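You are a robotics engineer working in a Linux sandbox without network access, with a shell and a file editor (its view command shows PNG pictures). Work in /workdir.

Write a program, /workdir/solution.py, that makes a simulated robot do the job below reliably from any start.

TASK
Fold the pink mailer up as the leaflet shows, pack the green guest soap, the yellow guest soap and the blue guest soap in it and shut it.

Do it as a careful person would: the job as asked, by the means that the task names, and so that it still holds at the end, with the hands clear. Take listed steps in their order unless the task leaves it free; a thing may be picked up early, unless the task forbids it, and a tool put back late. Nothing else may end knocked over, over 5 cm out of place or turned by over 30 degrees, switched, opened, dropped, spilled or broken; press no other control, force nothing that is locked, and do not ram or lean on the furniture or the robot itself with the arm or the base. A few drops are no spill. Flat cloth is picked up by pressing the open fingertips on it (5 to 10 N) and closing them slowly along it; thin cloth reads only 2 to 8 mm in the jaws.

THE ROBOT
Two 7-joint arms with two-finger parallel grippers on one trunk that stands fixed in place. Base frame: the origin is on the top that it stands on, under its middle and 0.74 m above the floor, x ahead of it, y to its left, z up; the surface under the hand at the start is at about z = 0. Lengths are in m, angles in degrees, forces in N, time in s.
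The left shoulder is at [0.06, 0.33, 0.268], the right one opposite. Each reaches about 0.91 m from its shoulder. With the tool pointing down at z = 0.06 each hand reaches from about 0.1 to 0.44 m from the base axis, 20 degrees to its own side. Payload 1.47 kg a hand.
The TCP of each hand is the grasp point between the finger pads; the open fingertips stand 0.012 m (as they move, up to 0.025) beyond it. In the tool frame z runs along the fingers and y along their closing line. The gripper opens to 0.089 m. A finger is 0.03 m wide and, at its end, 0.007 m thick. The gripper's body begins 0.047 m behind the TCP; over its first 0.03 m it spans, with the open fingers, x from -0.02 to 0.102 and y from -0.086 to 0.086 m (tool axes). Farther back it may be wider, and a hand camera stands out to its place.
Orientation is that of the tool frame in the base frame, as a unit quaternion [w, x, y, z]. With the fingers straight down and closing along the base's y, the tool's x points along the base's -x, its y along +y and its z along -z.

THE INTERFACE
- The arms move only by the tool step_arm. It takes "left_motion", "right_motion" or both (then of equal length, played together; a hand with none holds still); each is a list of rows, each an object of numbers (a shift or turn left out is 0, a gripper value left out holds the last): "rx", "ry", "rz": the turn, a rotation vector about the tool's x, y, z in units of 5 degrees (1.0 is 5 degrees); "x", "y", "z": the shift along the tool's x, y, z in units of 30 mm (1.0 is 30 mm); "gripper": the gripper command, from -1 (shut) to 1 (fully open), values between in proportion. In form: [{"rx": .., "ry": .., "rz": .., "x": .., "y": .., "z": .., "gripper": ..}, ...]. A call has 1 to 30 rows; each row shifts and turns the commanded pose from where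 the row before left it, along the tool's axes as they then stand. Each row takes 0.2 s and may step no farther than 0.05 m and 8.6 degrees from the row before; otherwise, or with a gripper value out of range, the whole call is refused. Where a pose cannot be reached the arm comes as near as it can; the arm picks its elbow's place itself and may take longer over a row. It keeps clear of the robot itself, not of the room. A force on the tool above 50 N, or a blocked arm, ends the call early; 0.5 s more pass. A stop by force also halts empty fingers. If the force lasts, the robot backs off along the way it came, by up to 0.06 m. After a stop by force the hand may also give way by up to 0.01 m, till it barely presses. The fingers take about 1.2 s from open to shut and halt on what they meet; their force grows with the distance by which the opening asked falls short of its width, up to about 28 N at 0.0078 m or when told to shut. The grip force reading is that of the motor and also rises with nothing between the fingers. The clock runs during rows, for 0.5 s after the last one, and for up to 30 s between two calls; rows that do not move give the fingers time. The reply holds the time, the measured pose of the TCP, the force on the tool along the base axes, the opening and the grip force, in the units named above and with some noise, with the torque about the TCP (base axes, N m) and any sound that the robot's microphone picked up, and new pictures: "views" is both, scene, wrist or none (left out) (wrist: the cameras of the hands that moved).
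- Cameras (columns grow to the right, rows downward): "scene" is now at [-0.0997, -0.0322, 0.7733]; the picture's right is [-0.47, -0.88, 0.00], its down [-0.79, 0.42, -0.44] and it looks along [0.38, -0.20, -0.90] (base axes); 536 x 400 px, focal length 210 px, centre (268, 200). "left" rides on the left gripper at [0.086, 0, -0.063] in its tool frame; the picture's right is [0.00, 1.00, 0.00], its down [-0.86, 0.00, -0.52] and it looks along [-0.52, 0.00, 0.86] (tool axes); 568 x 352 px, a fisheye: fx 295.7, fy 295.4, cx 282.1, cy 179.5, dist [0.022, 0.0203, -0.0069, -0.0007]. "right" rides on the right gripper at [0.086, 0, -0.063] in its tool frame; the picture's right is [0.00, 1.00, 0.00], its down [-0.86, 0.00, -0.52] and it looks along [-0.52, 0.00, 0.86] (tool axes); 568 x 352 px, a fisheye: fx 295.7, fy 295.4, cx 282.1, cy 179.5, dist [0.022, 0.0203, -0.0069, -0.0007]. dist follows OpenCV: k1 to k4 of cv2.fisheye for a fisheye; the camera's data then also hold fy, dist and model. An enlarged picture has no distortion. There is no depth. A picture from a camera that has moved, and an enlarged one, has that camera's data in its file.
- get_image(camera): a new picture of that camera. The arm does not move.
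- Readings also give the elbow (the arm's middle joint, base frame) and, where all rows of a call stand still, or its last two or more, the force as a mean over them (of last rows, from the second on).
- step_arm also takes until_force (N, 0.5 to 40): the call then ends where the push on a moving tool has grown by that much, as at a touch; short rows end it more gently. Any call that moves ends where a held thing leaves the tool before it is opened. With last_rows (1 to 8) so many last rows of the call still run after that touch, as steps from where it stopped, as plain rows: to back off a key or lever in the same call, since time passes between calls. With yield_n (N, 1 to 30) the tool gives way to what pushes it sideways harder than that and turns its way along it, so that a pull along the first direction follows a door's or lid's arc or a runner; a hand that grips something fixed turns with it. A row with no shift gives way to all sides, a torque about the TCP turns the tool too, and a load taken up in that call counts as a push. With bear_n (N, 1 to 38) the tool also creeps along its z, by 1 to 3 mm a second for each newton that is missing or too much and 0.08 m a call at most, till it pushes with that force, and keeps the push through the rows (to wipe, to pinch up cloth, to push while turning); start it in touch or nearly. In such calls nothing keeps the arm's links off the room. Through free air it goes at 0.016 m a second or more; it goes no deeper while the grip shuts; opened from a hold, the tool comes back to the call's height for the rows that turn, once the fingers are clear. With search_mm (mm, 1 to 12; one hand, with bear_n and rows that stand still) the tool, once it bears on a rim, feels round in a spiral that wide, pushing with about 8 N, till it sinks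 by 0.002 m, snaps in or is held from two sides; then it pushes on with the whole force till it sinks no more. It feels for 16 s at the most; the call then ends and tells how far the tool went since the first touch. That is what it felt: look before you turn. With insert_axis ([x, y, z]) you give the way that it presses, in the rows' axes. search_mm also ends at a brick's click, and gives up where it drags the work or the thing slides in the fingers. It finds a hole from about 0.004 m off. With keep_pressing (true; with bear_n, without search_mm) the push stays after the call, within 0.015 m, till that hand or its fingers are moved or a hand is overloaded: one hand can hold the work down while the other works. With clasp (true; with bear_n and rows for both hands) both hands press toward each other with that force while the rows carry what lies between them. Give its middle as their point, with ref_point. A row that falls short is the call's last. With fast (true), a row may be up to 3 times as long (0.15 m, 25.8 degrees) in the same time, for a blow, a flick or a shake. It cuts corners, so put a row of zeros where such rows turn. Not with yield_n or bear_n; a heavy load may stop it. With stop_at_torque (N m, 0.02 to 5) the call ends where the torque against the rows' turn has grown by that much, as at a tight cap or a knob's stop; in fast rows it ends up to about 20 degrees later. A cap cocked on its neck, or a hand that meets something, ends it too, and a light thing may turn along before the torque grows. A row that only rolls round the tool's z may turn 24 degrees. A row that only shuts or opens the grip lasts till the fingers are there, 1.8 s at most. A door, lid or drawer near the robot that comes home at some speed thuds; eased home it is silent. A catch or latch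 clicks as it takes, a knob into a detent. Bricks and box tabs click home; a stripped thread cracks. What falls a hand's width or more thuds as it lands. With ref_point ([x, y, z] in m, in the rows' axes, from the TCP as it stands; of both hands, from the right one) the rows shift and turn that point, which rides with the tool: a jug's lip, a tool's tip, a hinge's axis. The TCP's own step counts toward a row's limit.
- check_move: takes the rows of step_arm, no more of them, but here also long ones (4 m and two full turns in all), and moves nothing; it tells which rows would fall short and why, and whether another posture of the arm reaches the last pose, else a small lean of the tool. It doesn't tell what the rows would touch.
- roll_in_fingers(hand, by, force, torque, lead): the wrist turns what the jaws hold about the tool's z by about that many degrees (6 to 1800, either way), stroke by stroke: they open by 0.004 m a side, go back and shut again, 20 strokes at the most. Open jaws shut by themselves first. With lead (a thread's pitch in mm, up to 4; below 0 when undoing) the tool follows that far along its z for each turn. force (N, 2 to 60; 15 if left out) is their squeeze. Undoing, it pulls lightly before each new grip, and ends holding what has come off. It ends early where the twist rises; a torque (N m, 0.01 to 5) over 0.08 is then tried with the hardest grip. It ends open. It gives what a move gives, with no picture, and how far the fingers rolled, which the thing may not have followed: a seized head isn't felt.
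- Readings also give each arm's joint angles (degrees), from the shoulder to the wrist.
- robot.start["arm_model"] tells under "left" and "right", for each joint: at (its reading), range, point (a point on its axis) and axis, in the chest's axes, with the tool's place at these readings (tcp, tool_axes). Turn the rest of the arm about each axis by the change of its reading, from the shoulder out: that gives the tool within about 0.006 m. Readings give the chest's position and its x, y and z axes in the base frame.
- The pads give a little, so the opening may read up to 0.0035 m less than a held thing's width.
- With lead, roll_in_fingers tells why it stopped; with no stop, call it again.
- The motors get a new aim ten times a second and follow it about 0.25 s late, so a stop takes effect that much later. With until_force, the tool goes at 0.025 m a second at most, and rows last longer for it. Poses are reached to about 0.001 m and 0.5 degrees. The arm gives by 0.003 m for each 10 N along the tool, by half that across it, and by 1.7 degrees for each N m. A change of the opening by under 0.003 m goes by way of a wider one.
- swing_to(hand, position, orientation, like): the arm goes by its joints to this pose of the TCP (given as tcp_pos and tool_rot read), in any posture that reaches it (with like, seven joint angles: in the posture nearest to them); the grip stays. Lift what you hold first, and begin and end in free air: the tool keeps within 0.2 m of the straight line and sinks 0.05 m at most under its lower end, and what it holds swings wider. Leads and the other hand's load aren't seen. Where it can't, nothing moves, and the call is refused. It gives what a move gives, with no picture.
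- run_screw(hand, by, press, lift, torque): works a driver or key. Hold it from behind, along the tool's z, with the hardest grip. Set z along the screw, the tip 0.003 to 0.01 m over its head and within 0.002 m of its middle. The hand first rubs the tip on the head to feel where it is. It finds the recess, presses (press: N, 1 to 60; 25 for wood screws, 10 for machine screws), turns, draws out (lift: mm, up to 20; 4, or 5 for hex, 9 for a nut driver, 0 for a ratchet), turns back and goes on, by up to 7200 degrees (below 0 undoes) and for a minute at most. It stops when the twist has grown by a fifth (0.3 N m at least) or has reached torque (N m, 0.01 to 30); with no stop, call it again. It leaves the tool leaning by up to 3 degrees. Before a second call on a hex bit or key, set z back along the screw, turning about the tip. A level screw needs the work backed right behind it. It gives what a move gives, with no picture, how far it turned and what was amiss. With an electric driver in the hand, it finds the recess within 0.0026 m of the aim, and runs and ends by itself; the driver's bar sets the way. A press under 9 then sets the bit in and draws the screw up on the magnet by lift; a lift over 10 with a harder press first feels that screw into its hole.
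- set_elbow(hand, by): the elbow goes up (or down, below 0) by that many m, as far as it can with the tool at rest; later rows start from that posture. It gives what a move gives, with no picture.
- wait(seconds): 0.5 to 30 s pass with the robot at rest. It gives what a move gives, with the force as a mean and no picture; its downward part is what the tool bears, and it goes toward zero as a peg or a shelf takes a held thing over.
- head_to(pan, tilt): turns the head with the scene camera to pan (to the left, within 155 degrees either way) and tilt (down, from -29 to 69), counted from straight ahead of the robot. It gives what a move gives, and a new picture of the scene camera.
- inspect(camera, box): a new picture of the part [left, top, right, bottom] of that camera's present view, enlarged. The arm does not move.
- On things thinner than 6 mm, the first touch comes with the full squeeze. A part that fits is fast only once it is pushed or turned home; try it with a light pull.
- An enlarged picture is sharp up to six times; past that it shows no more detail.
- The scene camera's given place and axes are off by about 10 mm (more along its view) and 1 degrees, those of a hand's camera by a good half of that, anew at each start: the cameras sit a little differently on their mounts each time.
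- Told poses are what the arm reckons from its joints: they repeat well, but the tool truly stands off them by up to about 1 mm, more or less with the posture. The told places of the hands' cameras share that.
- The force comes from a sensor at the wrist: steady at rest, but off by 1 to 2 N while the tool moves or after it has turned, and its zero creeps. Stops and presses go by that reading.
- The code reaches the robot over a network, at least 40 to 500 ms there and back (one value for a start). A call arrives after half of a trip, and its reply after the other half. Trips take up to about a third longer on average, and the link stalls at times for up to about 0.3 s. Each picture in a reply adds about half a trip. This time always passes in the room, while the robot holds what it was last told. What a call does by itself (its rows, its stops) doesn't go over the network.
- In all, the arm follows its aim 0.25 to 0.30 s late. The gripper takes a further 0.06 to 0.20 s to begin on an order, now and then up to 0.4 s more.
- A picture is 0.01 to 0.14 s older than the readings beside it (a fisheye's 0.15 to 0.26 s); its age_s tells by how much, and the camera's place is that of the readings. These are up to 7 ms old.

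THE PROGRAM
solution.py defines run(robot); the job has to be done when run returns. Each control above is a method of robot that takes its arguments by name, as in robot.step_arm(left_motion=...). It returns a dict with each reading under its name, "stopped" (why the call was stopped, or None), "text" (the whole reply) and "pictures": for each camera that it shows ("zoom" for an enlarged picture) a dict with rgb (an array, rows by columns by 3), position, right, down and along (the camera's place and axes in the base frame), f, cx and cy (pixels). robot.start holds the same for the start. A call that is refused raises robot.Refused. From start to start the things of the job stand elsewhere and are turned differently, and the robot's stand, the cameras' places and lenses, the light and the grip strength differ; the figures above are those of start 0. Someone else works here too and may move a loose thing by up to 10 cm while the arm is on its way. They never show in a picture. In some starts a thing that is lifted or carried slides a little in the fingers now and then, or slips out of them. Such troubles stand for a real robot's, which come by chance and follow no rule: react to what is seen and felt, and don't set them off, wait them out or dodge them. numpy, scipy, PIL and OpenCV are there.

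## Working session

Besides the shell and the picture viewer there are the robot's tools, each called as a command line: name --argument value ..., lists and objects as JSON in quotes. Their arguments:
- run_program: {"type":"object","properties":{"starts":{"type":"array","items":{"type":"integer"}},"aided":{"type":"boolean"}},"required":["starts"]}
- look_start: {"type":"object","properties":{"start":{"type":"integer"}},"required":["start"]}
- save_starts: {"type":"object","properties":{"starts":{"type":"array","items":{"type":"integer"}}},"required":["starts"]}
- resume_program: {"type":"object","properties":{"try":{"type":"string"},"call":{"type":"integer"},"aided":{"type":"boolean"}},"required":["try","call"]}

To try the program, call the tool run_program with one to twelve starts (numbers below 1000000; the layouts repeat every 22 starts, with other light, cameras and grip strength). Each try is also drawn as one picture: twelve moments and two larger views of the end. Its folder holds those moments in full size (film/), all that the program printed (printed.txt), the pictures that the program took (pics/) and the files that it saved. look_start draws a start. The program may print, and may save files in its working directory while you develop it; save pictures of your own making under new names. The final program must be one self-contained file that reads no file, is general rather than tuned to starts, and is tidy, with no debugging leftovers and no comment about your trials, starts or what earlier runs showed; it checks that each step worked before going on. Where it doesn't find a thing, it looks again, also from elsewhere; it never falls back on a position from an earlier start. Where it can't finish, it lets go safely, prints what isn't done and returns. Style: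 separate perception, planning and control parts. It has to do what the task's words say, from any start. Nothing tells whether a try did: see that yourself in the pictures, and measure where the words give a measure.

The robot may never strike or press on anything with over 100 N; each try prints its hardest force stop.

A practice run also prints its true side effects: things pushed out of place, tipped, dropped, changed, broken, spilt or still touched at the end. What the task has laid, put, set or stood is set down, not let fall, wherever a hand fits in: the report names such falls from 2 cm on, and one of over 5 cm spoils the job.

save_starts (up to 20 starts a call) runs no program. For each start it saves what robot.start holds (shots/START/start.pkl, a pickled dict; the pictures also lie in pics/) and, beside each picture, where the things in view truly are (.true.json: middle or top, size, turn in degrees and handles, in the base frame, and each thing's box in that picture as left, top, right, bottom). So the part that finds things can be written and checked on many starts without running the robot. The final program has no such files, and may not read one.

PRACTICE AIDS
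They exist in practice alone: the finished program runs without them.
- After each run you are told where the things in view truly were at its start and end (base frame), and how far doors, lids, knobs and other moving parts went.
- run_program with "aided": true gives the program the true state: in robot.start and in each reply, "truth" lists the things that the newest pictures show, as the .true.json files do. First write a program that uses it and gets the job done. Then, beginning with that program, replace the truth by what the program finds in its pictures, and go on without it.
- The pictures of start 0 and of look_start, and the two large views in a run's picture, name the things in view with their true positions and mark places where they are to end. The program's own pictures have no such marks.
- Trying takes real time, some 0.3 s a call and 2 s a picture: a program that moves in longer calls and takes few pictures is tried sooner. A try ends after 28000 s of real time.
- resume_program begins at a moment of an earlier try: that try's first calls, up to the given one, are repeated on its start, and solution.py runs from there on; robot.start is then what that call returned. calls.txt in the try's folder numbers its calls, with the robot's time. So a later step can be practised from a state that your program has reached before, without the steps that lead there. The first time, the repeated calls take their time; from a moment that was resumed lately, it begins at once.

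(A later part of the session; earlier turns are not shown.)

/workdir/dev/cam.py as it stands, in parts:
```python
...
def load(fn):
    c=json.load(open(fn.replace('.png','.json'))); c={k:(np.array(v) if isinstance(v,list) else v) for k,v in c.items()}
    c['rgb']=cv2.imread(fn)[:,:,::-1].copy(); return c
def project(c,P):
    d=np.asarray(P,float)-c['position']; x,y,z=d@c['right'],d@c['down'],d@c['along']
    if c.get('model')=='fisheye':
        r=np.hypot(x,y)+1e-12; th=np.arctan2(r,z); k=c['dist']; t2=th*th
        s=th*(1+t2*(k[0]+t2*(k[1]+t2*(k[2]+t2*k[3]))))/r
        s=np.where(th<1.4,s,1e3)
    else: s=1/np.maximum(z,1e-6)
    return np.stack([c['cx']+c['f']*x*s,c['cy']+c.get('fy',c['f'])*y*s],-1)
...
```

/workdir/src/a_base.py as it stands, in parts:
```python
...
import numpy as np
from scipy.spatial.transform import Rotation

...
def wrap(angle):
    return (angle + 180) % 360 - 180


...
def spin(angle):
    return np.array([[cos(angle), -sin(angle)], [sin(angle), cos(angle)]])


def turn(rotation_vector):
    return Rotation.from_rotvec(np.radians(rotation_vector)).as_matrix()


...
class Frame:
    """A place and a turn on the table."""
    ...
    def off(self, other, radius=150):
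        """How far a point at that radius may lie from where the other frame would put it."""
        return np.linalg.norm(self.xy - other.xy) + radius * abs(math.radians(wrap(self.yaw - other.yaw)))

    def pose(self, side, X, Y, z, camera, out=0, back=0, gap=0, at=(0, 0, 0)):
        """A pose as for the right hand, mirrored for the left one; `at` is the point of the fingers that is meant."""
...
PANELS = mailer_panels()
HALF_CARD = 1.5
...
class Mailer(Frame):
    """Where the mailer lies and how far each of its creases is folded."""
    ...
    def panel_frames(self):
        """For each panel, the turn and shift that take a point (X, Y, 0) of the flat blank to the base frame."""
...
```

run_program --starts '[9,3,12,5]' --aided true

```text
start 9: the program ran to its end; ended at 42 s after 28 calls; force stops 0; side effects: none; picture: runs/063_start9/film.png
truly, at the start (base frame, m): pink mailer middle [0.11, 0.151, 0.002], turned -95.0 degrees; green guest soap middle [0.214, 0.475, 0.01], turned -135.0 degrees; pink mailer inside top [0.114, 0.15, 0.003], turned -95.0 degrees; yellow guest soap middle [0.058, 0.537, 0.01], turned -12.0 degrees; blue guest soap middle [0.22, -0.076, 0.01], turned -143.0 degrees; mailer leaflet middle [0.456, 0.052, 0.133], turned -100.0 degrees; pink mailer tuck flap middle [0.336, 0.13, 0.002], turned to -0.0 degrees (shut 90.0, open 0.0); pink mailer right lid wing middle [0.254, 0.026, 0.002], turned to 0.0 degrees (shut 90.0, open 0.0); pink mailer lid middle [0.264, 0.136, 0.002], turned to -0.0 degrees (shut 90.0, open 0.0); pink mailer right back ear middle [0.175, 0.022, 0.002], turned to 0.0 degrees (shut 90.0, open 0.0); pink mailer left lid wing middle [0.275, 0.247, 0.002], turned to 0.0 degrees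 (shut 90.0, open 0.0); pink mailer back wall middle [0.188, 0.143, 0.002], turned to -0.0 degrees (shut 90.0, open 0.0); coffee soap bar middle [0.378, 0.53, 0.029], turned -92.0 degrees
truly, at the end (base frame, m): pink mailer middle [0.11, 0.151, 0.002], turned -95.0 degrees; green guest soap middle [0.214, 0.475, 0.01], turned -135.0 degrees; pink mailer inside top [0.114, 0.15, 0.003], turned -95.0 degrees; yellow guest soap middle [0.058, 0.537, 0.01], turned -12.0 degrees; blue guest soap middle [0.22, -0.076, 0.01], turned -143.0 degrees; pink mailer left lid wing middle [0.275, 0.247, 0.002], turned to 0.0 degrees (shut 90.0, open 0.0); mailer leaflet middle [0.456, 0.052, 0.133], turned -100.0 degrees; pink mailer left back ear middle [0.198, 0.265, 0.002], turned to 0.0 degrees (shut 90.0, open 0.0); pink mailer lid middle [0.264, 0.136, 0.002], turned to -0.0 degrees (shut 90.0, open 0.0); pink mailer tuck flap middle [0.336, 0.13, 0.002], turned to -0.0 degrees (shut 90.0, open 0.0); pink mailer back wall middle [0.188, 0.143, 0.002], turned to -0.0 degrees (shut 90.0, open 0.0); pink mailer left outer wall middle [0.122, 0.28, 0.002], turned to -0.0 degrees (shut 90.0, open 0.0); pink mailer left wall top middle [0.125, 0.31, 0.002], turned to -0.0 degrees (shut 90.0, open 0.0); pink mailer left inner wall middle [0.128, 0.339, 0.002], turned to 0.0 degrees (shut 90.0, open 0.0); pink mailer right lid wing middle [0.254, 0.026, 0.002], turned to 0.0 degrees (shut 90.0, open 0.0); pink mailer right back ear middle [0.175, 0.022, 0.002], turned to 0.0 degrees (shut 90.0, open 0.0)
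truly, parts that move: pink mailer tuck flap turns from 90 (shut) to 0 (open) degrees: -0 at the start, -0 to -0 on the way, -0 at the end; pink mailer right lid wing turns from 90 (shut) to 0 (open) degrees: 0 at the start, 0 to 0 on the way, 0 at the end; pink mailer lid turns from 90 (shut) to 0 (open) degrees: -0 at the start, -0 to -0 on the way, -0 at the end; pink mailer right back ear turns from 90 (shut) to 0 (open) degrees: 0 at the start, 0 to 0 on the way, 0 at the end; pink mailer left lid wing turns from 90 (shut) to 0 (open) degrees: 0 at the start, 0 to 0 on the way, 0 at the end; pink mailer back wall turns from 90 (shut) to 0 (open) degrees: -0 at the start, -0 to -0 on the way, -0 at the end; pink mailer left back ear turns from 90 (shut) to 0 (open) degrees: 0 at the start, 0 to 0 on the way, 0 at the end; pink mailer left inner wall turns from 90 (shut) to 0 (open) degrees: 0 at the start, 0 to 0 on the way, 0 at the end
c -1 [  -9.  -36.   19.  139.   24.   85. -159.] [-5.5, -35.6, 15.6, 139.4, 22.2, 84.5, -157.5]
c 1 [  -9.  -36.   19.  139.   24.   85. -159.] [-5.9, -35.3, 15.9, 139.1, 22.3, 84.8, -157.4]

start 3: the program ran to its end; ended at 43 s after 28 calls; force stops 0; side effects: none; picture: runs/063_start3/film.png
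truly, at the start (base frame, m): pink mailer middle [0.146, 0.171, 0.002], turned 92.0 degrees; green guest soap middle [0.164, -0.28, 0.01], turned -13.0 degrees; pink mailer inside top [0.142, 0.171, 0.003], turned 92.0 degrees; yellow guest soap middle [0.148, -0.144, 0.01], turned 175.0 degrees; blue guest soap middle [0.097, 0.501, 0.01], turned -23.0 degrees; pink mailer left front ear middle [0.228, 0.052, 0.002], turned to -0.0 degrees (shut 90.0, open 0.0); pink mailer front wall middle [0.224, 0.174, 0.002], turned to 0.0 degrees (shut 90.0, open 0.0); pink mailer left outer wall middle [0.151, 0.041, 0.002], turned to -0.0 degrees (shut 90.0, open 0.0); pink mailer left wall top middle [0.153, 0.011, 0.002], turned to -0.0 degrees (shut 90.0, open 0.0); pink mailer left inner wall middle [0.154, -0.018, 0.002], turned to 0.0 degrees (shut 90.0, open 0.0); pink mailer right front ear middle [0.217, 0.296, 0.002], turned to -0.0 degrees (shut 90.0, open 0.0); pink mailer left back ear middle [0.074, 0.045, 0.002], turned to 0.0 degrees (shut 90.0, open 0.0); pink mailer right inner wall middle [0.138, 0.359, 0.002], turned to 0.0 degrees (shut 90.0, open 0.0); pink mailer back wall middle [0.068, 0.168, 0.002], turned to -0.0 degrees (shut 90.0, open 0.0)
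truly, at the end (base frame, m): pink mailer middle [0.146, 0.171, 0.002], turned 92.0 degrees; green guest soap middle [0.164, -0.28, 0.01], turned -13.0 degrees; pink mailer inside top [0.142, 0.171, 0.003], turned 92.0 degrees; yellow guest soap middle [0.148, -0.144, 0.01], turned 175.0 degrees; blue guest soap middle [0.097, 0.501, 0.01], turned -23.0 degrees; pink mailer right front ear middle [0.217, 0.296, 0.002], turned to -0.0 degrees (shut 90.0, open 0.0); pink mailer front wall middle [0.224, 0.174, 0.002], turned to 0.0 degrees (shut 90.0, open 0.0); pink mailer right outer wall middle [0.14, 0.301, 0.002], turned to -0.0 degrees (shut 90.0, open 0.0); pink mailer right wall top middle [0.139, 0.331, 0.002], turned to 0.0 degrees (shut 90.0, open 0.0); pink mailer right inner wall middle [0.138, 0.359, 0.002], turned to 0.0 degrees (shut 90.0, open 0.0); pink mailer left front ear middle [0.228, 0.052, 0.002], turned to -0.0 degrees (shut 90.0, open 0.0); pink mailer right back ear middle [0.064, 0.29, 0.002], turned to 0.0 degrees (shut 90.0, open 0.0); pink mailer back wall middle [0.068, 0.168, 0.002], turned to -0.0 degrees (shut 90.0, open 0.0); pink mailer left outer wall middle [0.151, 0.041, 0.002], turned to -0.0 degrees (shut 90.0, open 0.0); pink mailer left inner wall middle [0.154, -0.018, 0.002], turned to 0.0 degrees (shut 90.0, open 0.0); pink mailer left wall top middle [0.153, 0.011, 0.002], turned to -0.0 degrees (shut 90.0, open 0.0)
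truly, parts that move: pink mailer left front ear turns from 90 (shut) to 0 (open) degrees: -0 at the start, -0 to -0 on the way, -0 at the end; pink mailer front wall turns from 90 (shut) to 0 (open) degrees: 0 at the start, 0 to 0 on the way, 0 at the end; pink mailer left outer wall turns from 90 (shut) to 0 (open) degrees: -0 at the start, -0 to -0 on the way, -0 at the end; pink mailer left wall top turns from 90 (shut) to 0 (open) degrees: -0 at the start, -0 to -0 on the way, -0 at the end; pink mailer left inner wall turns from 90 (shut) to 0 (open) degrees: 0 at the start, 0 to 0 on the way, 0 at the end; pink mailer right front ear turns from 90 (shut) to 0 (open) degrees: -0 at the start, -0 to -0 on the way, -0 at the end; pink mailer left back ear turns from 90 (shut) to 0 (open) degrees: 0 at the start, 0 to 0 on the way, 0 at the end; pink mailer right inner wall turns from 90 (shut) to 0 (open) degrees: 0 at the start, 0 to 0 on the way, 0 at the end
c -1 [  -9.  -36.   19.  139.   24.   85. -159.] [-5.9, -35.6, 15.9, 139.4, 22.4, 84.5, -157.5]
c 1 [  -9.  -36.   19.  139.   24.   85. -159.] [-5.9, -35.3, 15.8, 139.2, 22.2, 84.6, -157.6]

start 12: the program ran to its end; ended at 44 s after 28 calls; force stops 0; side effects: none; picture: runs/063_start12/film.png
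truly, at the start (base frame, m): pink mailer middle [0.155, 0.151, 0.002], turned -59.0 degrees; green guest soap middle [0.233, 0.556, 0.01], turned -136.0 degrees; pink mailer inside top [0.159, 0.153, 0.003], turned -59.0 degrees; yellow guest soap middle [0.13, 0.664, 0.01], turned 79.0 degrees; blue guest soap middle [0.348, -0.021, 0.01], turned -76.0 degrees; mailer leaflet middle [0.511, 0.195, 0.133], turned -91.0 degrees; pink mailer right lid wing middle [0.346, 0.138, 0.002], turned to 0.0 degrees (shut 90.0, open 0.0); pink mailer right back ear middle [0.284, 0.087, 0.002], turned to 0.0 degrees (shut 90.0, open 0.0); pink mailer right inner wall middle [0.254, -0.01, 0.002], turned to 0.0 degrees (shut 90.0, open 0.0); pink mailer right wall top middle [0.239, 0.015, 0.002], turned to 0.0 degrees (shut 90.0, open 0.0); pink mailer right outer wall middle [0.223, 0.04, 0.002], turned to -0.0 degrees (shut 90.0, open 0.0); pink mailer lid middle [0.287, 0.232, 0.002], turned to -0.0 degrees (shut 90.0, open 0.0); pink mailer tuck flap middle [0.349, 0.27, 0.002], turned to -0.0 degrees (shut 90.0, open 0.0); pink mailer back wall middle [0.222, 0.192, 0.002], turned to -0.0 degrees (shut 90.0, open 0.0); pink mailer right front ear middle [0.154, 0.007, 0.002], turned to -0.0 degrees (shut 90.0, open 0.0); coffee soap bar middle [0.378, 0.63, 0.029], turned -92.0 degrees
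truly, at the end (base frame, m): pink mailer middle [0.155, 0.151, 0.002], turned -59.0 degrees; green guest soap middle [0.233, 0.556, 0.01], turned -136.0 degrees; pink mailer inside top [0.159, 0.153, 0.003], turned -59.0 degrees; yellow guest soap middle [0.13, 0.664, 0.01], turned 79.0 degrees; blue guest soap middle [0.348, -0.021, 0.01], turned -76.0 degrees; mailer leaflet middle [0.511, 0.195, 0.133], turned -91.0 degrees; pink mailer lid middle [0.287, 0.232, 0.002], turned to -0.0 degrees (shut 90.0, open 0.0); pink mailer tuck flap middle [0.349, 0.27, 0.002], turned to -0.0 degrees (shut 90.0, open 0.0); pink mailer back wall middle [0.222, 0.192, 0.002], turned to -0.0 degrees (shut 90.0, open 0.0); pink mailer left lid wing middle [0.23, 0.327, 0.002], turned to 0.0 degrees (shut 90.0, open 0.0); pink mailer right lid wing middle [0.346, 0.138, 0.002], turned to 0.0 degrees (shut 90.0, open 0.0); pink mailer left back ear middle [0.157, 0.296, 0.002], turned to 0.0 degrees (shut 90.0, open 0.0); pink mailer right back ear middle [0.284, 0.087, 0.002], turned to 0.0 degrees (shut 90.0, open 0.0); pink mailer left outer wall middle [0.087, 0.262, 0.002], turned to -0.0 degrees (shut 90.0, open 0.0); pink mailer right outer wall middle [0.223, 0.04, 0.002], turned to -0.0 degrees (shut 90.0, open 0.0); pink mailer left wall top middle [0.072, 0.288, 0.002], turned to -0.0 degrees (shut 90.0, open 0.0)
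truly, parts that move: pink mailer right lid wing turns from 90 (shut) to 0 (open) degrees: 0 at the start, 0 to 0 on the way, 0 at the end; pink mailer right back ear turns from 90 (shut) to 0 (open) degrees: 0 at the start, 0 to 0 on the way, 0 at the end; pink mailer right inner wall turns from 90 (shut) to 0 (open) degrees: 0 at the start, 0 to 0 on the way, 0 at the end; pink mailer right wall top turns from 90 (shut) to 0 (open) degrees: 0 at the start, 0 to 0 on the way, 0 at the end; pink mailer right outer wall turns from 90 (shut) to 0 (open) degrees: -0 at the start, -0 to -0 on the way, -0 at the end; pink mailer lid turns from 90 (shut) to 0 (open) degrees: -0 at the start, -0 to -0 on the way, -0 at the end; pink mailer tuck flap turns from 90 (shut) to 0 (open) degrees: -0 at the start, -0 to -0 on the way, -0 at the end; pink mailer back wall turns from 90 (shut) to 0 (open) degrees: -0 at the start, -0 to -0 on the way, -0 at the end
c -1 [  -9.  -36.   19.  139.   24.   85. -159.] [-5.7, -35.2, 15.8, 139.0, 22.0, 84.7, -157.4]
c 1 [  -9.  -36.   19.  139.   24.   85. -159.] [-5.7, -35.5, 15.8, 139.2, 22.0, 84.6, -157.5]

start 5: the program ran to its end; ended at 43 s after 28 calls; force stops 0; side effects: none; picture: runs/063_start5/film.png
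truly, at the start (base frame, m): pink mailer middle [0.141, -0.133, 0.002], turned 71.0 degrees; green guest soap middle [0.072, -0.49, 0.01], turned -75.0 degrees; pink mailer inside top [0.137, -0.131, 0.003], turned 71.0 degrees; yellow guest soap middle [0.227, -0.483, 0.01], turned -163.0 degrees; blue guest soap middle [0.11, 0.125, 0.01], turned -66.0 degrees; pink mailer right front ear middle [0.252, -0.041, 0.002], turned to -0.0 degrees (shut 90.0, open 0.0); coffee soap bar middle [-0.128, -0.58, 0.029], turned 88.0 degrees; pink mailer front wall middle [0.215, -0.158, 0.002], turned to 0.0 degrees (shut 90.0, open 0.0); pink mailer right outer wall middle [0.182, -0.01, 0.002], turned to -0.0 degrees (shut 90.0, open 0.0); pink mailer right wall top middle [0.192, 0.019, 0.002], turned to -0.0 degrees (shut 90.0, open 0.0); pink mailer right inner wall middle [0.201, 0.046, 0.002], turned to -0.0 degrees (shut 90.0, open 0.0); pink mailer right back ear middle [0.107, 0.007, 0.002], turned to 0.0 degrees (shut 90.0, open 0.0); pink mailer left front ear middle [0.175, -0.273, 0.002], turned to -0.0 degrees (shut 90.0, open 0.0); pink mailer back wall middle [0.067, -0.108, 0.002], turned to -0.0 degrees (shut 90.0, open 0.0); pink mailer left outer wall middle [0.1, -0.256, 0.002], turned to -0.0 degrees (shut 90.0, open 0.0)
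truly, at the end (base frame, m): pink mailer middle [0.141, -0.133, 0.002], turned 71.0 degrees; green guest soap middle [0.072, -0.49, 0.01], turned -75.0 degrees; pink mailer inside top [0.137, -0.131, 0.003], turned 71.0 degrees; yellow guest soap middle [0.227, -0.483, 0.01], turned -163.0 degrees; blue guest soap middle [0.11, 0.125, 0.01], turned -66.0 degrees; pink mailer front wall middle [0.215, -0.158, 0.002], turned to 0.0 degrees (shut 90.0, open 0.0); pink mailer left front ear middle [0.175, -0.273, 0.002], turned to -0.0 degrees (shut 90.0, open 0.0); pink mailer left outer wall middle [0.1, -0.256, 0.002], turned to -0.0 degrees (shut 90.0, open 0.0); pink mailer right front ear middle [0.252, -0.041, 0.002], turned to -0.0 degrees (shut 90.0, open 0.0); pink mailer left wall top middle [0.09, -0.284, 0.002], turned to -0.0 degrees (shut 90.0, open 0.0); pink mailer right inner wall middle [0.201, 0.046, 0.002], turned to -0.0 degrees (shut 90.0, open 0.0); pink mailer left inner wall middle [0.081, -0.312, 0.002], turned to -0.0 degrees (shut 90.0, open 0.0); pink mailer right wall top middle [0.192, 0.019, 0.002], turned to -0.0 degrees (shut 90.0, open 0.0); pink mailer right outer wall middle [0.182, -0.01, 0.002], turned to -0.0 degrees (shut 90.0, open 0.0); pink mailer back wall middle [0.067, -0.108, 0.002], turned to -0.0 degrees (shut 90.0, open 0.0); pink mailer left back ear middle [0.029, -0.224, 0.002], turned to 0.0 degrees (shut 90.0, open 0.0)
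truly, parts that move: pink mailer right front ear turns from 90 (shut) to 0 (open) degrees: -0 at the start, -0 to -0 on the way, -0 at the end; pink mailer front wall turns from 90 (shut) to 0 (open) degrees: 0 at the start, 0 to 0 on the way, 0 at the end; pink mailer right outer wall turns from 90 (shut) to 0 (open) degrees: -0 at the start, -0 to -0 on the way, -0 at the end; pink mailer right wall top turns from 90 (shut) to 0 (open) degrees: -0 at the start, -0 to -0 on the way, -0 at the end; pink mailer right inner wall turns from 90 (shut) to 0 (open) degrees: -0 at the start, -0 to -0 on the way, -0 at the end; pink mailer right back ear turns from 90 (shut) to 0 (open) degrees: 0 at the start, 0 to 0 on the way, 0 at the end; pink mailer left front ear turns from 90 (shut) to 0 (open) degrees: -0 at the start, -0 to -0 on the way, -0 at the end; pink mailer back wall turns from 90 (shut) to 0 (open) degrees: -0 at the start, -0 to -0 on the way, -0 at the end
c -1 [  -9.  -36.   19.  139.   24.   85. -159.] [-5.8, -35.6, 15.7, 139.3, 22.3, 84.7, -157.4]
c 1 [  -9.  -36.   19.  139.   24.   85. -159.] [-5.5, -35.5, 15.7, 139.2, 22.0, 84.6, -157.1]
```

```bash
cd /workdir && cp /tmp/plan0.py dev/plan0.py
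cat > /tmp/t.py <<'EOF'
import pickle,cv2,numpy as np
ims=[]
for n in (3,9):
    D=pickle.load(open(f'runs/063_start{n}/survey.pkl','rb'))
    for t,c,p,T in D:
        if (t,c) in (('look','left'),('look','right'),('zoom','scene')):
            print(t,c,p['rgb'].shape,p['f']); ims.append(cv2.resize(p['rgb'][:,:,::-1],(568,352) if c!='scene' else (470,352),interpolation=cv2.INTER_AREA))
print([t for t in D[-1][3] if 'soap' in t['name']][:1], [t for t in D[-1][3] if 'lid' in t['name']][:1])
cv2.imwrite('/tmp/m.png',np.vstack([np.hstack(ims[:3]),np.hstack(ims[3:])]))
EOF
python3 /tmp/t.py
```

```text
look left (352, 568, 3) 295.7
look right (352, 568, 3) 295.7
zoom scene (400, 536, 3) 524.8
look left (352, 568, 3) 295.7
look right (352, 568, 3) 295.7
zoom scene (400, 536, 3) 566.8
[{'name': 'green guest soap', 'centre': [0.214, 0.475, 0.01], 'size': [0.07, 0.045, 0.02], 'yaw': -135.0, 'tilt': 0, 'foot_top_z': [0.0, 0.02]}] [{'name': 'pink mailer left lid wing', 'centre': [0.275, 0.247, 0.002], 'handles': [[0.287, 0.263, 0.002]], 'moves': 'turns', 'axis': [1.0, -0.09, 0.0], 'pivot': [0.271, 0.228, 0.002], 'now': 0.0, 'shut_open': [90.0, 0.0]}]
```

View /tmp/m.png

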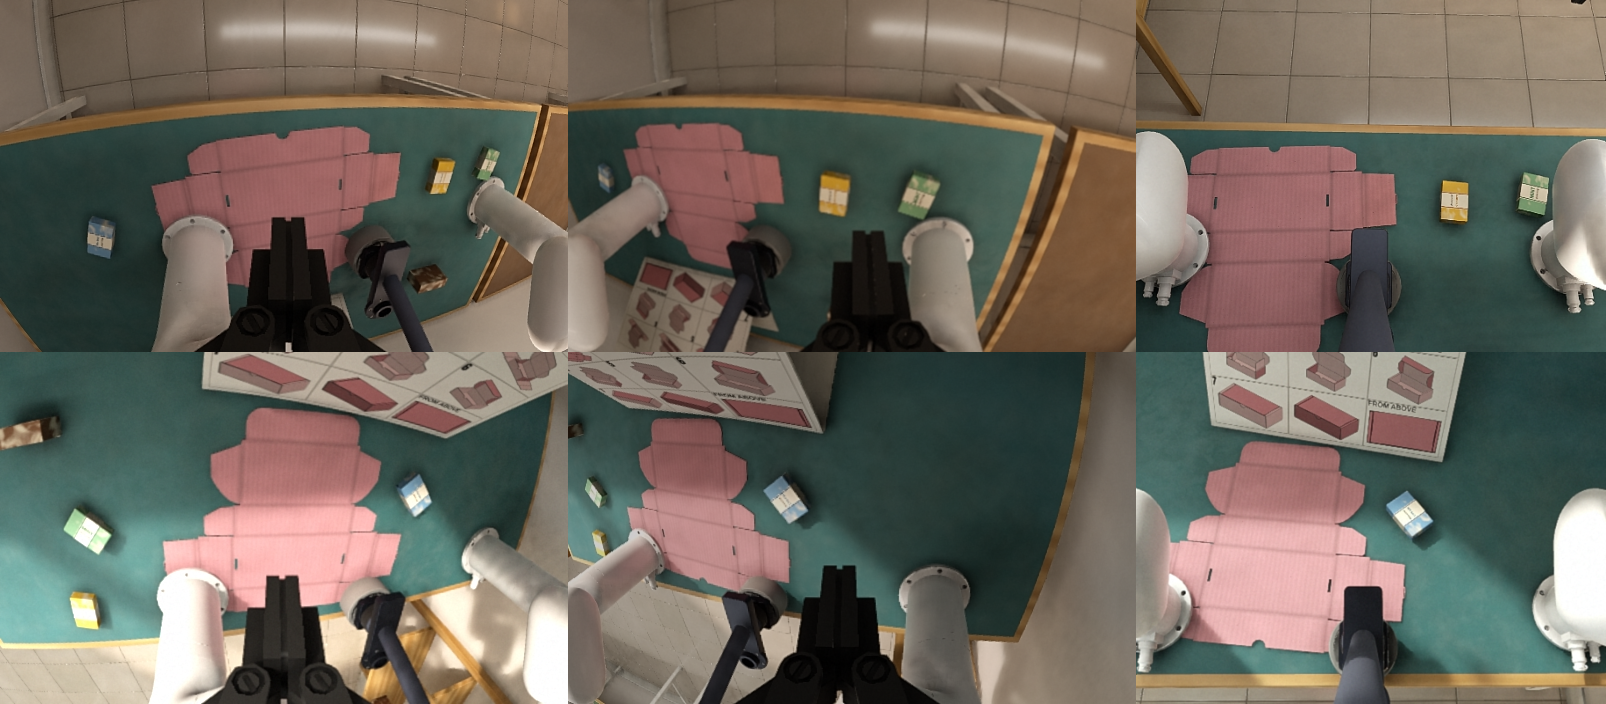

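```bash
cd /workdir && cat > /tmp/t.py <<'EOF'
import pickle,cv2,numpy as np,sys,json
sys.path.insert(0,'dev'); import cam
def C(p): return {a:np.array(b) if isinstance(b,list) else b for a,b in p.items()}
rows=[]
for n in (3,9,12,5):
    D=pickle.load(open(f'runs/063_start{n}/survey.pkl','rb')); row=[]
    T={t['name']:t for d in D for t in d[3]}
    for col in ('green','yellow','blue'):
        c3=np.array(T[col+' guest soap']['centre'])
        for t,c,p,_ in D:
            if t in('look','outer') and c==('left' if c3[1]>0 else 'right'):
                u,v=cam.project(C(p),c3); row.append(cv2.resize(cv2.getRectSubPix(p['rgb'][:,:,::-1].copy(),(70,70),(float(u),float(v))),(210,210),interpolation=cv2.INTER_CUBIC))
    rows.append(np.hstack(row))
cv2.imwrite('/tmp/m.png',np.vstack(rows))
def lab(px): px=np.median(px.reshape(-1,3),0)+4; return '%5.2f %5.2f %3d'%(np.log(px[0]/px[1]),np.log(px[2]/px[1]),px[1])
for n in range(22):
    c=cam.load(f'shots/{n}/pics/000_scene.png'); c['rgb']=pickle.load(open(f'shots/{n}/start.pkl','rb'))['pictures']['scene']['rgb']
    im=cv2.GaussianBlur(c['rgb'].astype(np.float32),(0,0),0.8)+4; r,g,b=im.transpose(2,0,1); A=np.log(r/g); Bc=np.log(b/g)
    T={t['name']:t for t in (lambda j:j if isinstance(j,list) else j['things'])(json.load(open(f'shots/{n}/pics/000_scene.true.json')))}
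    u,v=cam.project(c,T['pink mailer']['centre']); yy,xx=np.indices(r.shape)
    pk=cv2.erode(((A>0.15)&(np.hypot(xx-u,yy-v)<45)&(Bc>-.2)).astype(np.uint8),np.ones((5,5)))>0; mt=cv2.erode((A<-0.15).astype(np.uint8),np.ones((5,5)))>0
    wh=g>np.percentile(g,90)
    f=lambda m:'a %5.2f %5.2f %5.2f b %5.2f %5.2f %5.2f g %3d %3d'%(*np.percentile(A[m],[2,50,98]),*np.percentile(Bc[m],[2,50,98]),*np.percentile(g[m],[2,98]))
    print(n,'f%d'%c['f'],'pink',f(pk),'| mat',f(mt),'| w',lab(im[wh]))
EOF
python3 /tmp/t.py
```

```text
0 f209 pink a  0.44  0.49  0.53 b -0.04 -0.03 -0.01 g  56  88 | mat a -0.41 -0.33 -0.27 b -0.09 -0.07 -0.03 g  49 113 | w  0.06 -0.02 200
1 f225 pink a  0.48  0.52  0.56 b -0.09 -0.08 -0.05 g  56  85 | mat a -0.41 -0.28 -0.23 b -0.14 -0.11 -0.06 g  44  94 | w  0.08 -0.05 199
2 f266 pink a  0.42  0.45  0.50 b -0.08 -0.06 -0.04 g  64 101 | mat a -0.39 -0.33 -0.26 b -0.16 -0.13 -0.10 g  45  94 | w  0.07 -0.08 202
3 f236 pink a  0.36  0.39  0.41 b -0.01  0.01  0.02 g  86 115 | mat a -0.48 -0.39 -0.30 b -0.09 -0.06 -0.03 g  48 115 | w  0.06 -0.05 223
4 f238 pink a  0.35  0.39  0.43 b -0.02  0.01  0.03 g  73 120 | mat a -0.49 -0.42 -0.35 b -0.07 -0.04 -0.02 g  54 123 | w  0.03 -0.05 219
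5 f259 pink a  0.34  0.48  0.53 b -0.06 -0.04 -0.02 g  65 176 | mat a -0.39 -0.32 -0.26 b -0.12 -0.08 -0.05 g  39 137 | w  0.05 -0.07 248
6 f263 pink a  0.38  0.43  0.46 b  0.02  0.03  0.04 g  78 124 | mat a -0.43 -0.36 -0.30 b -0.05 -0.02  0.01 g  51 123 | w  0.05 -0.02 224
7 f274 pink a  0.38  0.42  0.44 b -0.06 -0.05 -0.04 g  94 138 | mat a -0.40 -0.34 -0.29 b -0.16 -0.11 -0.07 g  43 178 | w  0.07 -0.11 234
8 f203 pink a  0.37  0.40  0.43 b  0.01  0.02  0.03 g  60 100 | mat a -0.47 -0.40 -0.34 b -0.06 -0.03 -0.02 g  41 104 | w  0.03 -0.03 180
9 f255 pink a  0.27  0.29  0.39 b -0.02 -0.01  0.00 g  90 173 | mat a -0.54 -0.43 -0.35 b -0.09 -0.06 -0.02 g  47 166 | w  0.01 -0.04 219
10 f232 pink a  0.35  0.37  0.39 b  0.02  0.04  0.05 g  98 130 | mat a -0.46 -0.39 -0.30 b -0.05 -0.03  0.01 g  69 131 | w  0.02 -0.01 249
11 f267 pink a  0.41  0.44  0.45 b -0.05 -0.04 -0.03 g  87 111 | mat a -0.41 -0.32 -0.27 b -0.12 -0.10 -0.08 g  47 123 | w  0.07 -0.06 197
12 f239 pink a  0.38  0.42  0.45 b -0.02  0.00  0.02 g  83 119 | mat a -0.44 -0.37 -0.31 b -0.10 -0.06 -0.00 g  52 134 | w  0.05 -0.05 209
13 f235 pink a  0.39  0.42  0.46 b -0.06 -0.04 -0.03 g  69 107 | mat a -0.43 -0.38 -0.31 b -0.13 -0.10 -0.08 g  50 102 | w  0.04 -0.06 215
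14 f245 pink a  0.32  0.35  0.37 b  0.02  0.03  0.05 g 115 140 | mat a -0.46 -0.39 -0.33 b -0.05 -0.02 -0.00 g  59 136 | w  0.01 -0.01 222
15 f269 pink a  0.42  0.45  0.49 b -0.10 -0.07 -0.06 g  70 119 | mat a -0.39 -0.32 -0.26 b -0.16 -0.13 -0.09 g  58 132 | w  0.06 -0.06 228
16 f245 pink a  0.31  0.35  0.37 b  0.01  0.02  0.03 g 103 136 | mat a -0.47 -0.40 -0.34 b -0.05 -0.03 -0.01 g  58 137 | w  0.01 -0.02 216
17 f219 pink a  0.30  0.34  0.37 b -0.00  0.02  0.04 g  77 112 | mat a -0.56 -0.47 -0.33 b -0.09 -0.04 -0.01 g  42 112 | w -0.02 -0.02 186
18 f275 pink a  0.33  0.37  0.39 b  0.00  0.01  0.02 g  94 131 | mat a -0.46 -0.39 -0.32 b -0.07 -0.04 -0.02 g  58 135 | w  0.02 -0.04 198
19 f233 pink a  0.39  0.42  0.44 b -0.07 -0.03 -0.02 g 110 131 | mat a -0.40 -0.34 -0.26 b -0.11 -0.09 -0.07 g  53 134 | w  0.08 -0.08 225
20 f269 pink a  0.27  0.36  0.44 b -0.05 -0.03 -0.01 g  83 188 | mat a -0.49 -0.39 -0.32 b -0.10 -0.07 -0.01 g  49 161 | w  0.03 -0.03 195
21 f275 pink a  0.39  0.44  0.46 b -0.07 -0.06 -0.04 g 103 131 | mat a -0.36 -0.31 -0.25 b -0.15 -0.12 -0.07 g  59 173 | w  0.08 -0.09 222
```

View /tmp/m.png

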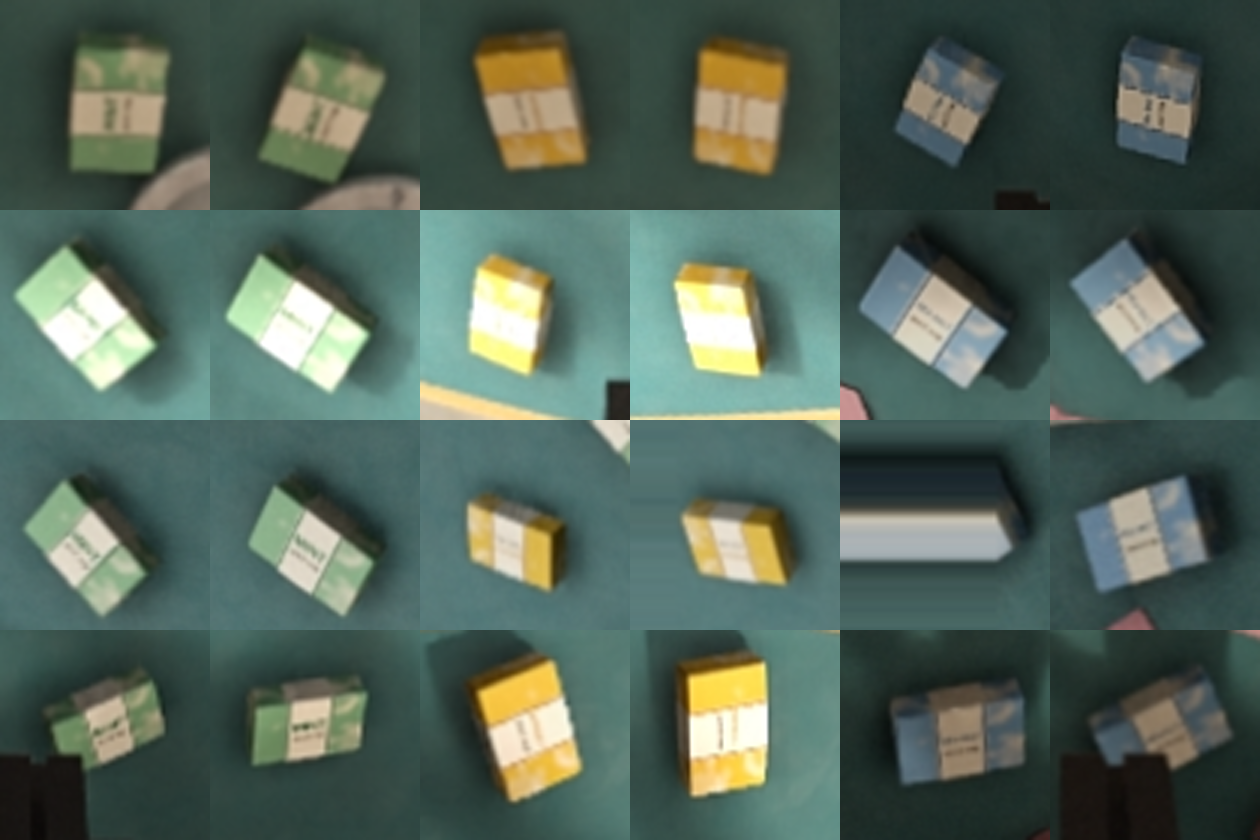

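```bash
cd /workdir && cat > src/b_perception.py <<'EOF'


# ======================================================================================================
# Perception: from pictures to the mailer, the soaps and the free table
# ======================================================================================================

# Hues are (log red/green, log blue/green), counted from the hue of the green mat in the same picture.
PINK_HUE, PAPER_HUE = (0.80, 0.06), (0.47, -0.08)
SOAP_HUES = {"green": (0.17, -0.22), "yellow": (0.65, -0.95), "blue": (0.13, 0.27)}
SOAP_SIZE = np.array([70.0, 45.0, 20.0])


def ramp(values, zero, one):
    return np.clip((values - zero) / (one - zero), 0, 1)


def lookup(image, pixels):
    """The image's values at any array of (column, row) places; zero outside it."""
    return ndimage.map_coordinates(image, [pixels[..., 1], pixels[..., 0]], order=1)


class View:
    """One picture with its camera and its colour maps."""

    def __init__(self, camera, picture):
        self.camera = camera
        self.told_place = np.array(picture["position"]) * 1000
        self.told_axes = np.array([picture["right"], picture["down"], picture["along"]])
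        self.told_focal = np.array([picture["f"], picture.get("fy", picture["f"])])
        self.centre = np.array([picture["cx"], picture["cy"]]) - 0.5
        self.fisheye = picture["dist"] if picture.get("model") == "fisheye" else None
        self.correct(np.zeros(7))

        red, green, blue = np.moveaxis(cv2.GaussianBlur(np.float32(picture["rgb"]), (0, 0), 0.7) + 4, 2, 0)
        warm, cold = np.log(red / green), np.log(blue / green)
        greenish = (warm < -0.15) & (green > 30)
        mat_hue = (np.median(warm[greenish]), np.median(cold[greenish])) if greenish.mean() > 0.02 else (-0.38, -0.06)
        self.warm, self.cold, self.light = warm - mat_hue[0], cold - mat_hue[1], (red + green + blue) / 3
        lit = ramp(self.light, 20, 32)
        self.mat = lit * ramp(self.warm, 0.24, 0.14) * ramp(abs(self.cold), 0.15, 0.09)
        self.pink = lit * ramp(self.warm, 0.54, 0.66) * ramp(self.cold, -0.12, -0.03)
        self.card = 1.3 * self.pink - 0.7 * self.mat - 0.3 * ramp(self.light, 35, 60)
        self.redness = red * math.exp(-mat_hue[0] - 0.42) + 0.5 * blue * math.exp(-mat_hue[1]) - 1.5 * green

    def correct(self, error):
        """Takes in how the camera sits off its told place (3), is turned (3) and magnifies (1, per cent)."""
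        self.place = self.told_place + error[:3] @ self.told_axes
        self.axes = turn(error[3:6]) @ self.told_axes
        self.focal = self.told_focal * (1 + error[6] / 100)

    def pixels(self, points):
        seen = (points - self.place) @ self.axes.T
        if self.fisheye is None:
            scale = 1 / np.maximum(seen[..., 2], 1)
        else:
            radius = np.hypot(seen[..., 0], seen[..., 1]) + 1e-9
            angle = np.minimum(np.arctan2(radius, seen[..., 2]), 1.5)
            scale = angle * np.polyval([*self.fisheye[::-1], 1], angle ** 2) / radius
        return self.centre + self.focal * seen[..., :2] * scale[..., None]


def outline_marks(outline, spacing=8):
    """Evenly spaced points on an outline, and each again a little way along it."""
    marks = []
    for a, b in zip(outline, np.roll(outline, -1, 0)):
        length = np.linalg.norm(b - a)
        count = int(length / spacing)
        marks += [[a + (b - a) * ((k + 0.5) / count + step / length) for step in (0, 1)] for k in range(count)]
    return np.array(marks)


MARKS = {name: outline_marks(panel[3]) for name, panel in PANELS.items()}


def on_near_face(view, frame, flat_points):
    """Points of a panel, taken on the face of the card that the camera sees."""
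    axes, origin = frame
    normal = axes[:, 2] * math.copysign(HALF_CARD, (view.place - origin) @ axes[:, 2])
    return flat_points @ axes[:, :2].T + origin + normal


def silhouette(view, frames):
    corners = view.pixels(np.vstack([on_near_face(view, frames[name], PANELS[name][3]) for name in PANELS]))
    mask = np.zeros(view.pink.shape, np.uint8)
    ends = np.cumsum([len(panel[3]) for panel in PANELS.values()])
    for polygon in np.split(np.int32(corners * 16), ends[:-1]):
        cv2.fillPoly(mask, [polygon], 1, shift=4)
    return mask


def overlap(views, mailer):
    """How well the mailer's silhouette covers pink and nothing else."""
    frames = mailer.panel_frames()
    masks = [silhouette(view, frames) for view in views]
    return sum(cv2.mean(view.card, mask)[0] * cv2.countNonZero(mask) for view, mask in zip(views, masks))


def climb(score, values, steps, rounds):
    """Pattern search for the values that score best, halving the steps each round."""
    values, best = np.array(values, float), score(values)
    for scale in 0.5 ** np.arange(rounds):
        moved = True
        while moved:
            moved = False
            for step in np.vstack([np.diag(steps), -np.diag(steps)]) * scale:
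                while (trial := score(values + step)) > best:
                    values, best, moved = values + step, trial, True
    return best, values


class Contour:
    """Where a view shows the edges of the mailer's silhouette, looked for within `reach` pixels."""

    def __init__(self, view, mailer, reach):
        self.view, frames = view, mailer.panel_frames()
        marks = self._marks(frames)
        along = marks[:, 1] - marks[:, 0]
        normals = along[:, ::-1] * [1, -1] / (np.linalg.norm(along, axis=1, keepdims=True) + 1e-9)

        def across(image, offsets):
            return lookup(image, marks[:, None, 0] + normals[:, None] * np.asarray(offsets)[..., None])

        covered = across(np.float32(silhouette(view, frames)), [-5, -2.5, 2.5, 5])
        before, behind = covered[:, :2].max(1), covered[:, 2:].max(1)
        normals[behind > before] *= -1
        offsets = np.arange(-reach - 2, reach + 2.1, 0.5)
        fall = across(view.redness, offsets - 1) - across(view.redness, offsets + 1)
        border = across(view.pink, offsets - 2.5) * (1 - across(view.pink, offsets + 2.5)) > 0.5
        border &= across(view.light, offsets + 4) > 0
        peak = np.argmax(fall * border * (1 - 0.5 * (offsets / (reach + 2)) ** 2), 1)
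        top = fall[np.arange(len(peak)), peak][:, None]
        weights = np.maximum(fall - top / 2, 0) * (abs(offsets - offsets[peak][:, None]) <= 2) + 1e-9
        found = (weights * offsets).sum(1) / weights.sum(1)
        self.kept = (np.minimum(before, behind) < 0.1) & border[np.arange(len(peak)), peak] & (top[:, 0] > 3)
        self.normals, self.found = normals[self.kept], (marks[:, 0] + normals * found[:, None])[self.kept]

    def _marks(self, frames):
        return self.view.pixels(np.vstack([on_near_face(self.view, frames[name], MARKS[name]) for name in PANELS]))

    def misses(self, frames):
        return ((self._marks(frames)[self.kept, 0] - self.found) * self.normals).sum(1)


def fit_contours(views, build, values, spreads, reaches):
    """Fits the values, from which `build` makes a mailer, to the contours; `spreads` say how far each may be off."""
    prior = values = np.array(values, float)
    for reach in reaches:
        mailer = build(values)
        contours = [Contour(view, mailer, reach) for view in views]

        def misses(trial):
            frames = build(trial).panel_frames()
            return np.concatenate([contour.misses(frames) for contour in contours])

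        start = misses(values)
        slopes = np.transpose([misses(values + step) - start for step in np.diag(spreads) / 100]) * 100
        change = np.zeros(len(values))
        for _ in range(5):
            weights = 1 / (1 + ((start + slopes @ change) / (0.25 * reach)) ** 2)
            change = np.linalg.solve(slopes.T * weights @ slopes + 2 * np.eye(len(values)),
                                     -slopes.T @ (weights * start) - 2 * (values - prior) / spreads)
        values = values + change * spreads
    return values


def find_flat_blank(views):
    """The flat blank's rough place, with no hint."""
    def blank(values):
        return Mailer(*(values[:2] - spin(values[2]) @ [0, 55]), values[2])

    tries = [climb(lambda values: overlap(views, blank(values)), [150, 0, yaw], [48, 48, 16], 4)
             for yaw in range(0, 360, 45)]
    return blank(max(tries, key=lambda one: one[0])[1])


def calibrate(views, blank):
    """Finds each camera's mounting error from views of the flat blank from several sides."""
    cameras = sorted({view.camera for view in views})

    def errors(values):
        return dict(zip(cameras, np.reshape(values[3:], (-1, 7))))

    def build(values):
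        for view in views:
            view.correct(errors(values)[view.camera])
        return Mailer(*values[:3])

    spreads = [[12, 12, 20, 1.2, 1.2, 1.2, 1] if camera == "scene" else [7, 7, 10, 0.7, 0.7, 0.7, 1]
               for camera in cameras]
    values = fit_contours(views, build, [*blank.xy, blank.yaw] + [0] * 7 * len(cameras),
                          np.concatenate([[50, 50, 20], *spreads]), (16, 12, 8, 5, 3, 3))
    return errors(values), build(values)
EOF
sed -i 's/^from scipy.spatial.transform import Rotation/from scipy import ndimage\nfrom scipy.spatial.transform import Rotation/' src/a_base.py
cat > dev/pv.py <<'EOF'
import pickle,time,glob,sys
for f in sorted(glob.glob('/workdir/src/[abc]*.py')): exec(compile(open(f).read(),f,'exec'))
np.set_printoptions(suppress=True,linewidth=200,precision=2)
def draw(v,rgb,M,k=2,reach=3):
    im=cv2.resize(rgb[:,:,::-1],None,fx=k,fy=k,interpolation=cv2.INTER_CUBIC); F=M.panel_frames()
    for n in PANELS: cv2.polylines(im,[np.int32(((v.pixels(on_near_face(v,F[n],PANELS[n][3]))+.5)*k-.5)*16)],True,(255,255,0),1,cv2.LINE_AA,4)
    c=Contour(v,M,reach)
    for p,m in zip(c.found,c.misses(F)): cv2.circle(im,tuple(np.int32((p+.5)*k-.5).tolist()),2,(0,255,0) if abs(m)<1 else (0,0,255),-1)
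    return im
EOF
cat > /tmp/t.py <<'EOF'
exec(open('dev/pv.py').read())
for n in (3,9,12,5):
    D=pickle.load(open(f'runs/063_start{n}/survey.pkl','rb')); T={t['name']:t for d in D for t in d[3]}
    D=[d for d in D if d[1]!='scene' or d[0]=='zoom']; V=[View(c,p) for t,c,p,_ in D]
    t=time.time(); M=find_flat_blank(V[-3:]); t1=time.time(); print(n,M.xy,M.yaw,T['pink mailer']['centre'],T['pink mailer']['yaw'])
    E,M=calibrate(V,M); print(M.xy,round(wrap(M.yaw),2),round(t1-t,1),round(time.time()-t1,1))
    for c,e in E.items(): print('  ',c,e)
    print('  ',' '.join('%d:%.2f/%.2f'%(len(m),np.median(m),np.std(m)) for v in V for m in [Contour(v,M,3).misses(M.panel_frames())] if len(m)))
    if n==12: cv2.imwrite('/tmp/m.png',np.hstack([draw(V[i],D[i][2]['rgb'],M)[:704,a:b] for i,a,b in ((-3,250,1050),(-1,50,750))]))
EOF
python3 /tmp/t.py
```

```text
3 [151. 168.] 90.0 [0.146, 0.171, 0.002] 92.0
[145.87 170.97] 92.36 0.7 0.8
   left [-1.91  2.33  0.22 -0.17  0.16  0.09  0.09]
   right [-7.53 -2.53 -1.36  0.2  -0.01  0.68  0.36]
   scene [-0.8   6.3   7.22 -0.3  -0.06  0.92 -0.05]
   129:-0.11/0.91 44:-0.20/0.63 112:-0.09/0.43 106:0.07/0.45 61:-0.02/0.47 45:-0.02/0.29 117:-0.13/1.31 119:-0.02/0.29 101:-0.01/0.89
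9 [107.21 160.79] 265.0 [0.11, 0.151, 0.002] -95.0
[111.17 150.78] -95.31 0.6 0.8
   left [-1.6  -0.2   3.47 -0.14 -0.88 -0.26 -0.48]
   right [ 3.58  4.1  -4.29  0.06 -0.14 -0.42  0.64]
   scene [ 2.37  0.56 -4.36 -0.21 -0.64  0.   -0.07]
   134:-0.12/0.67 38:-0.42/0.75 105:-0.08/0.45 113:-0.25/0.70 85:0.02/0.32 58:-0.26/0.36 126:-0.07/0.77 137:-0.07/0.93 125:-0.04/0.30
12 [151.36 150.85] 302.0 [0.155, 0.151, 0.002] -59.0
[156.36 150.46] -58.61 0.8 0.8
   left [ 6.2  -5.25 -7.12 -0.46 -0.19 -0.58 -0.45]
   right [ 7.04 -3.12 -8.36  0.01  0.34  0.1   0.45]
   scene [-3.56 -9.45  4.48  0.4  -0.48 -0.63  0.17]
   123:-0.21/0.50 34:-0.35/0.23 96:-0.11/0.25 118:-0.14/0.28 103:-0.01/0.30 83:-0.13/0.38 133:-0.11/0.39 141:-0.05/0.26 138:-0.05/1.00
5 [ 148.   -131.91] 71.0 [0.141, -0.133, 0.002] 71.0
[ 142.19 -133.03] 71.46 0.8 0.9
   left [-5.18  2.95  3.53  0.1  -0.33  0.35  1.33]
   right [  0.68   4.33 -11.86   0.12   0.21   0.    -0.09]
   scene [-3.77  0.87  3.37  0.2  -0.69 -0.62  0.02]
   52:-0.22/0.50 108:-0.12/0.30 84:-0.20/0.59 116:0.02/0.56 35:-0.11/0.32 57:0.08/0.38 117:-0.12/0.51 98:-0.10/0.22 94:-0.02/0.49
```

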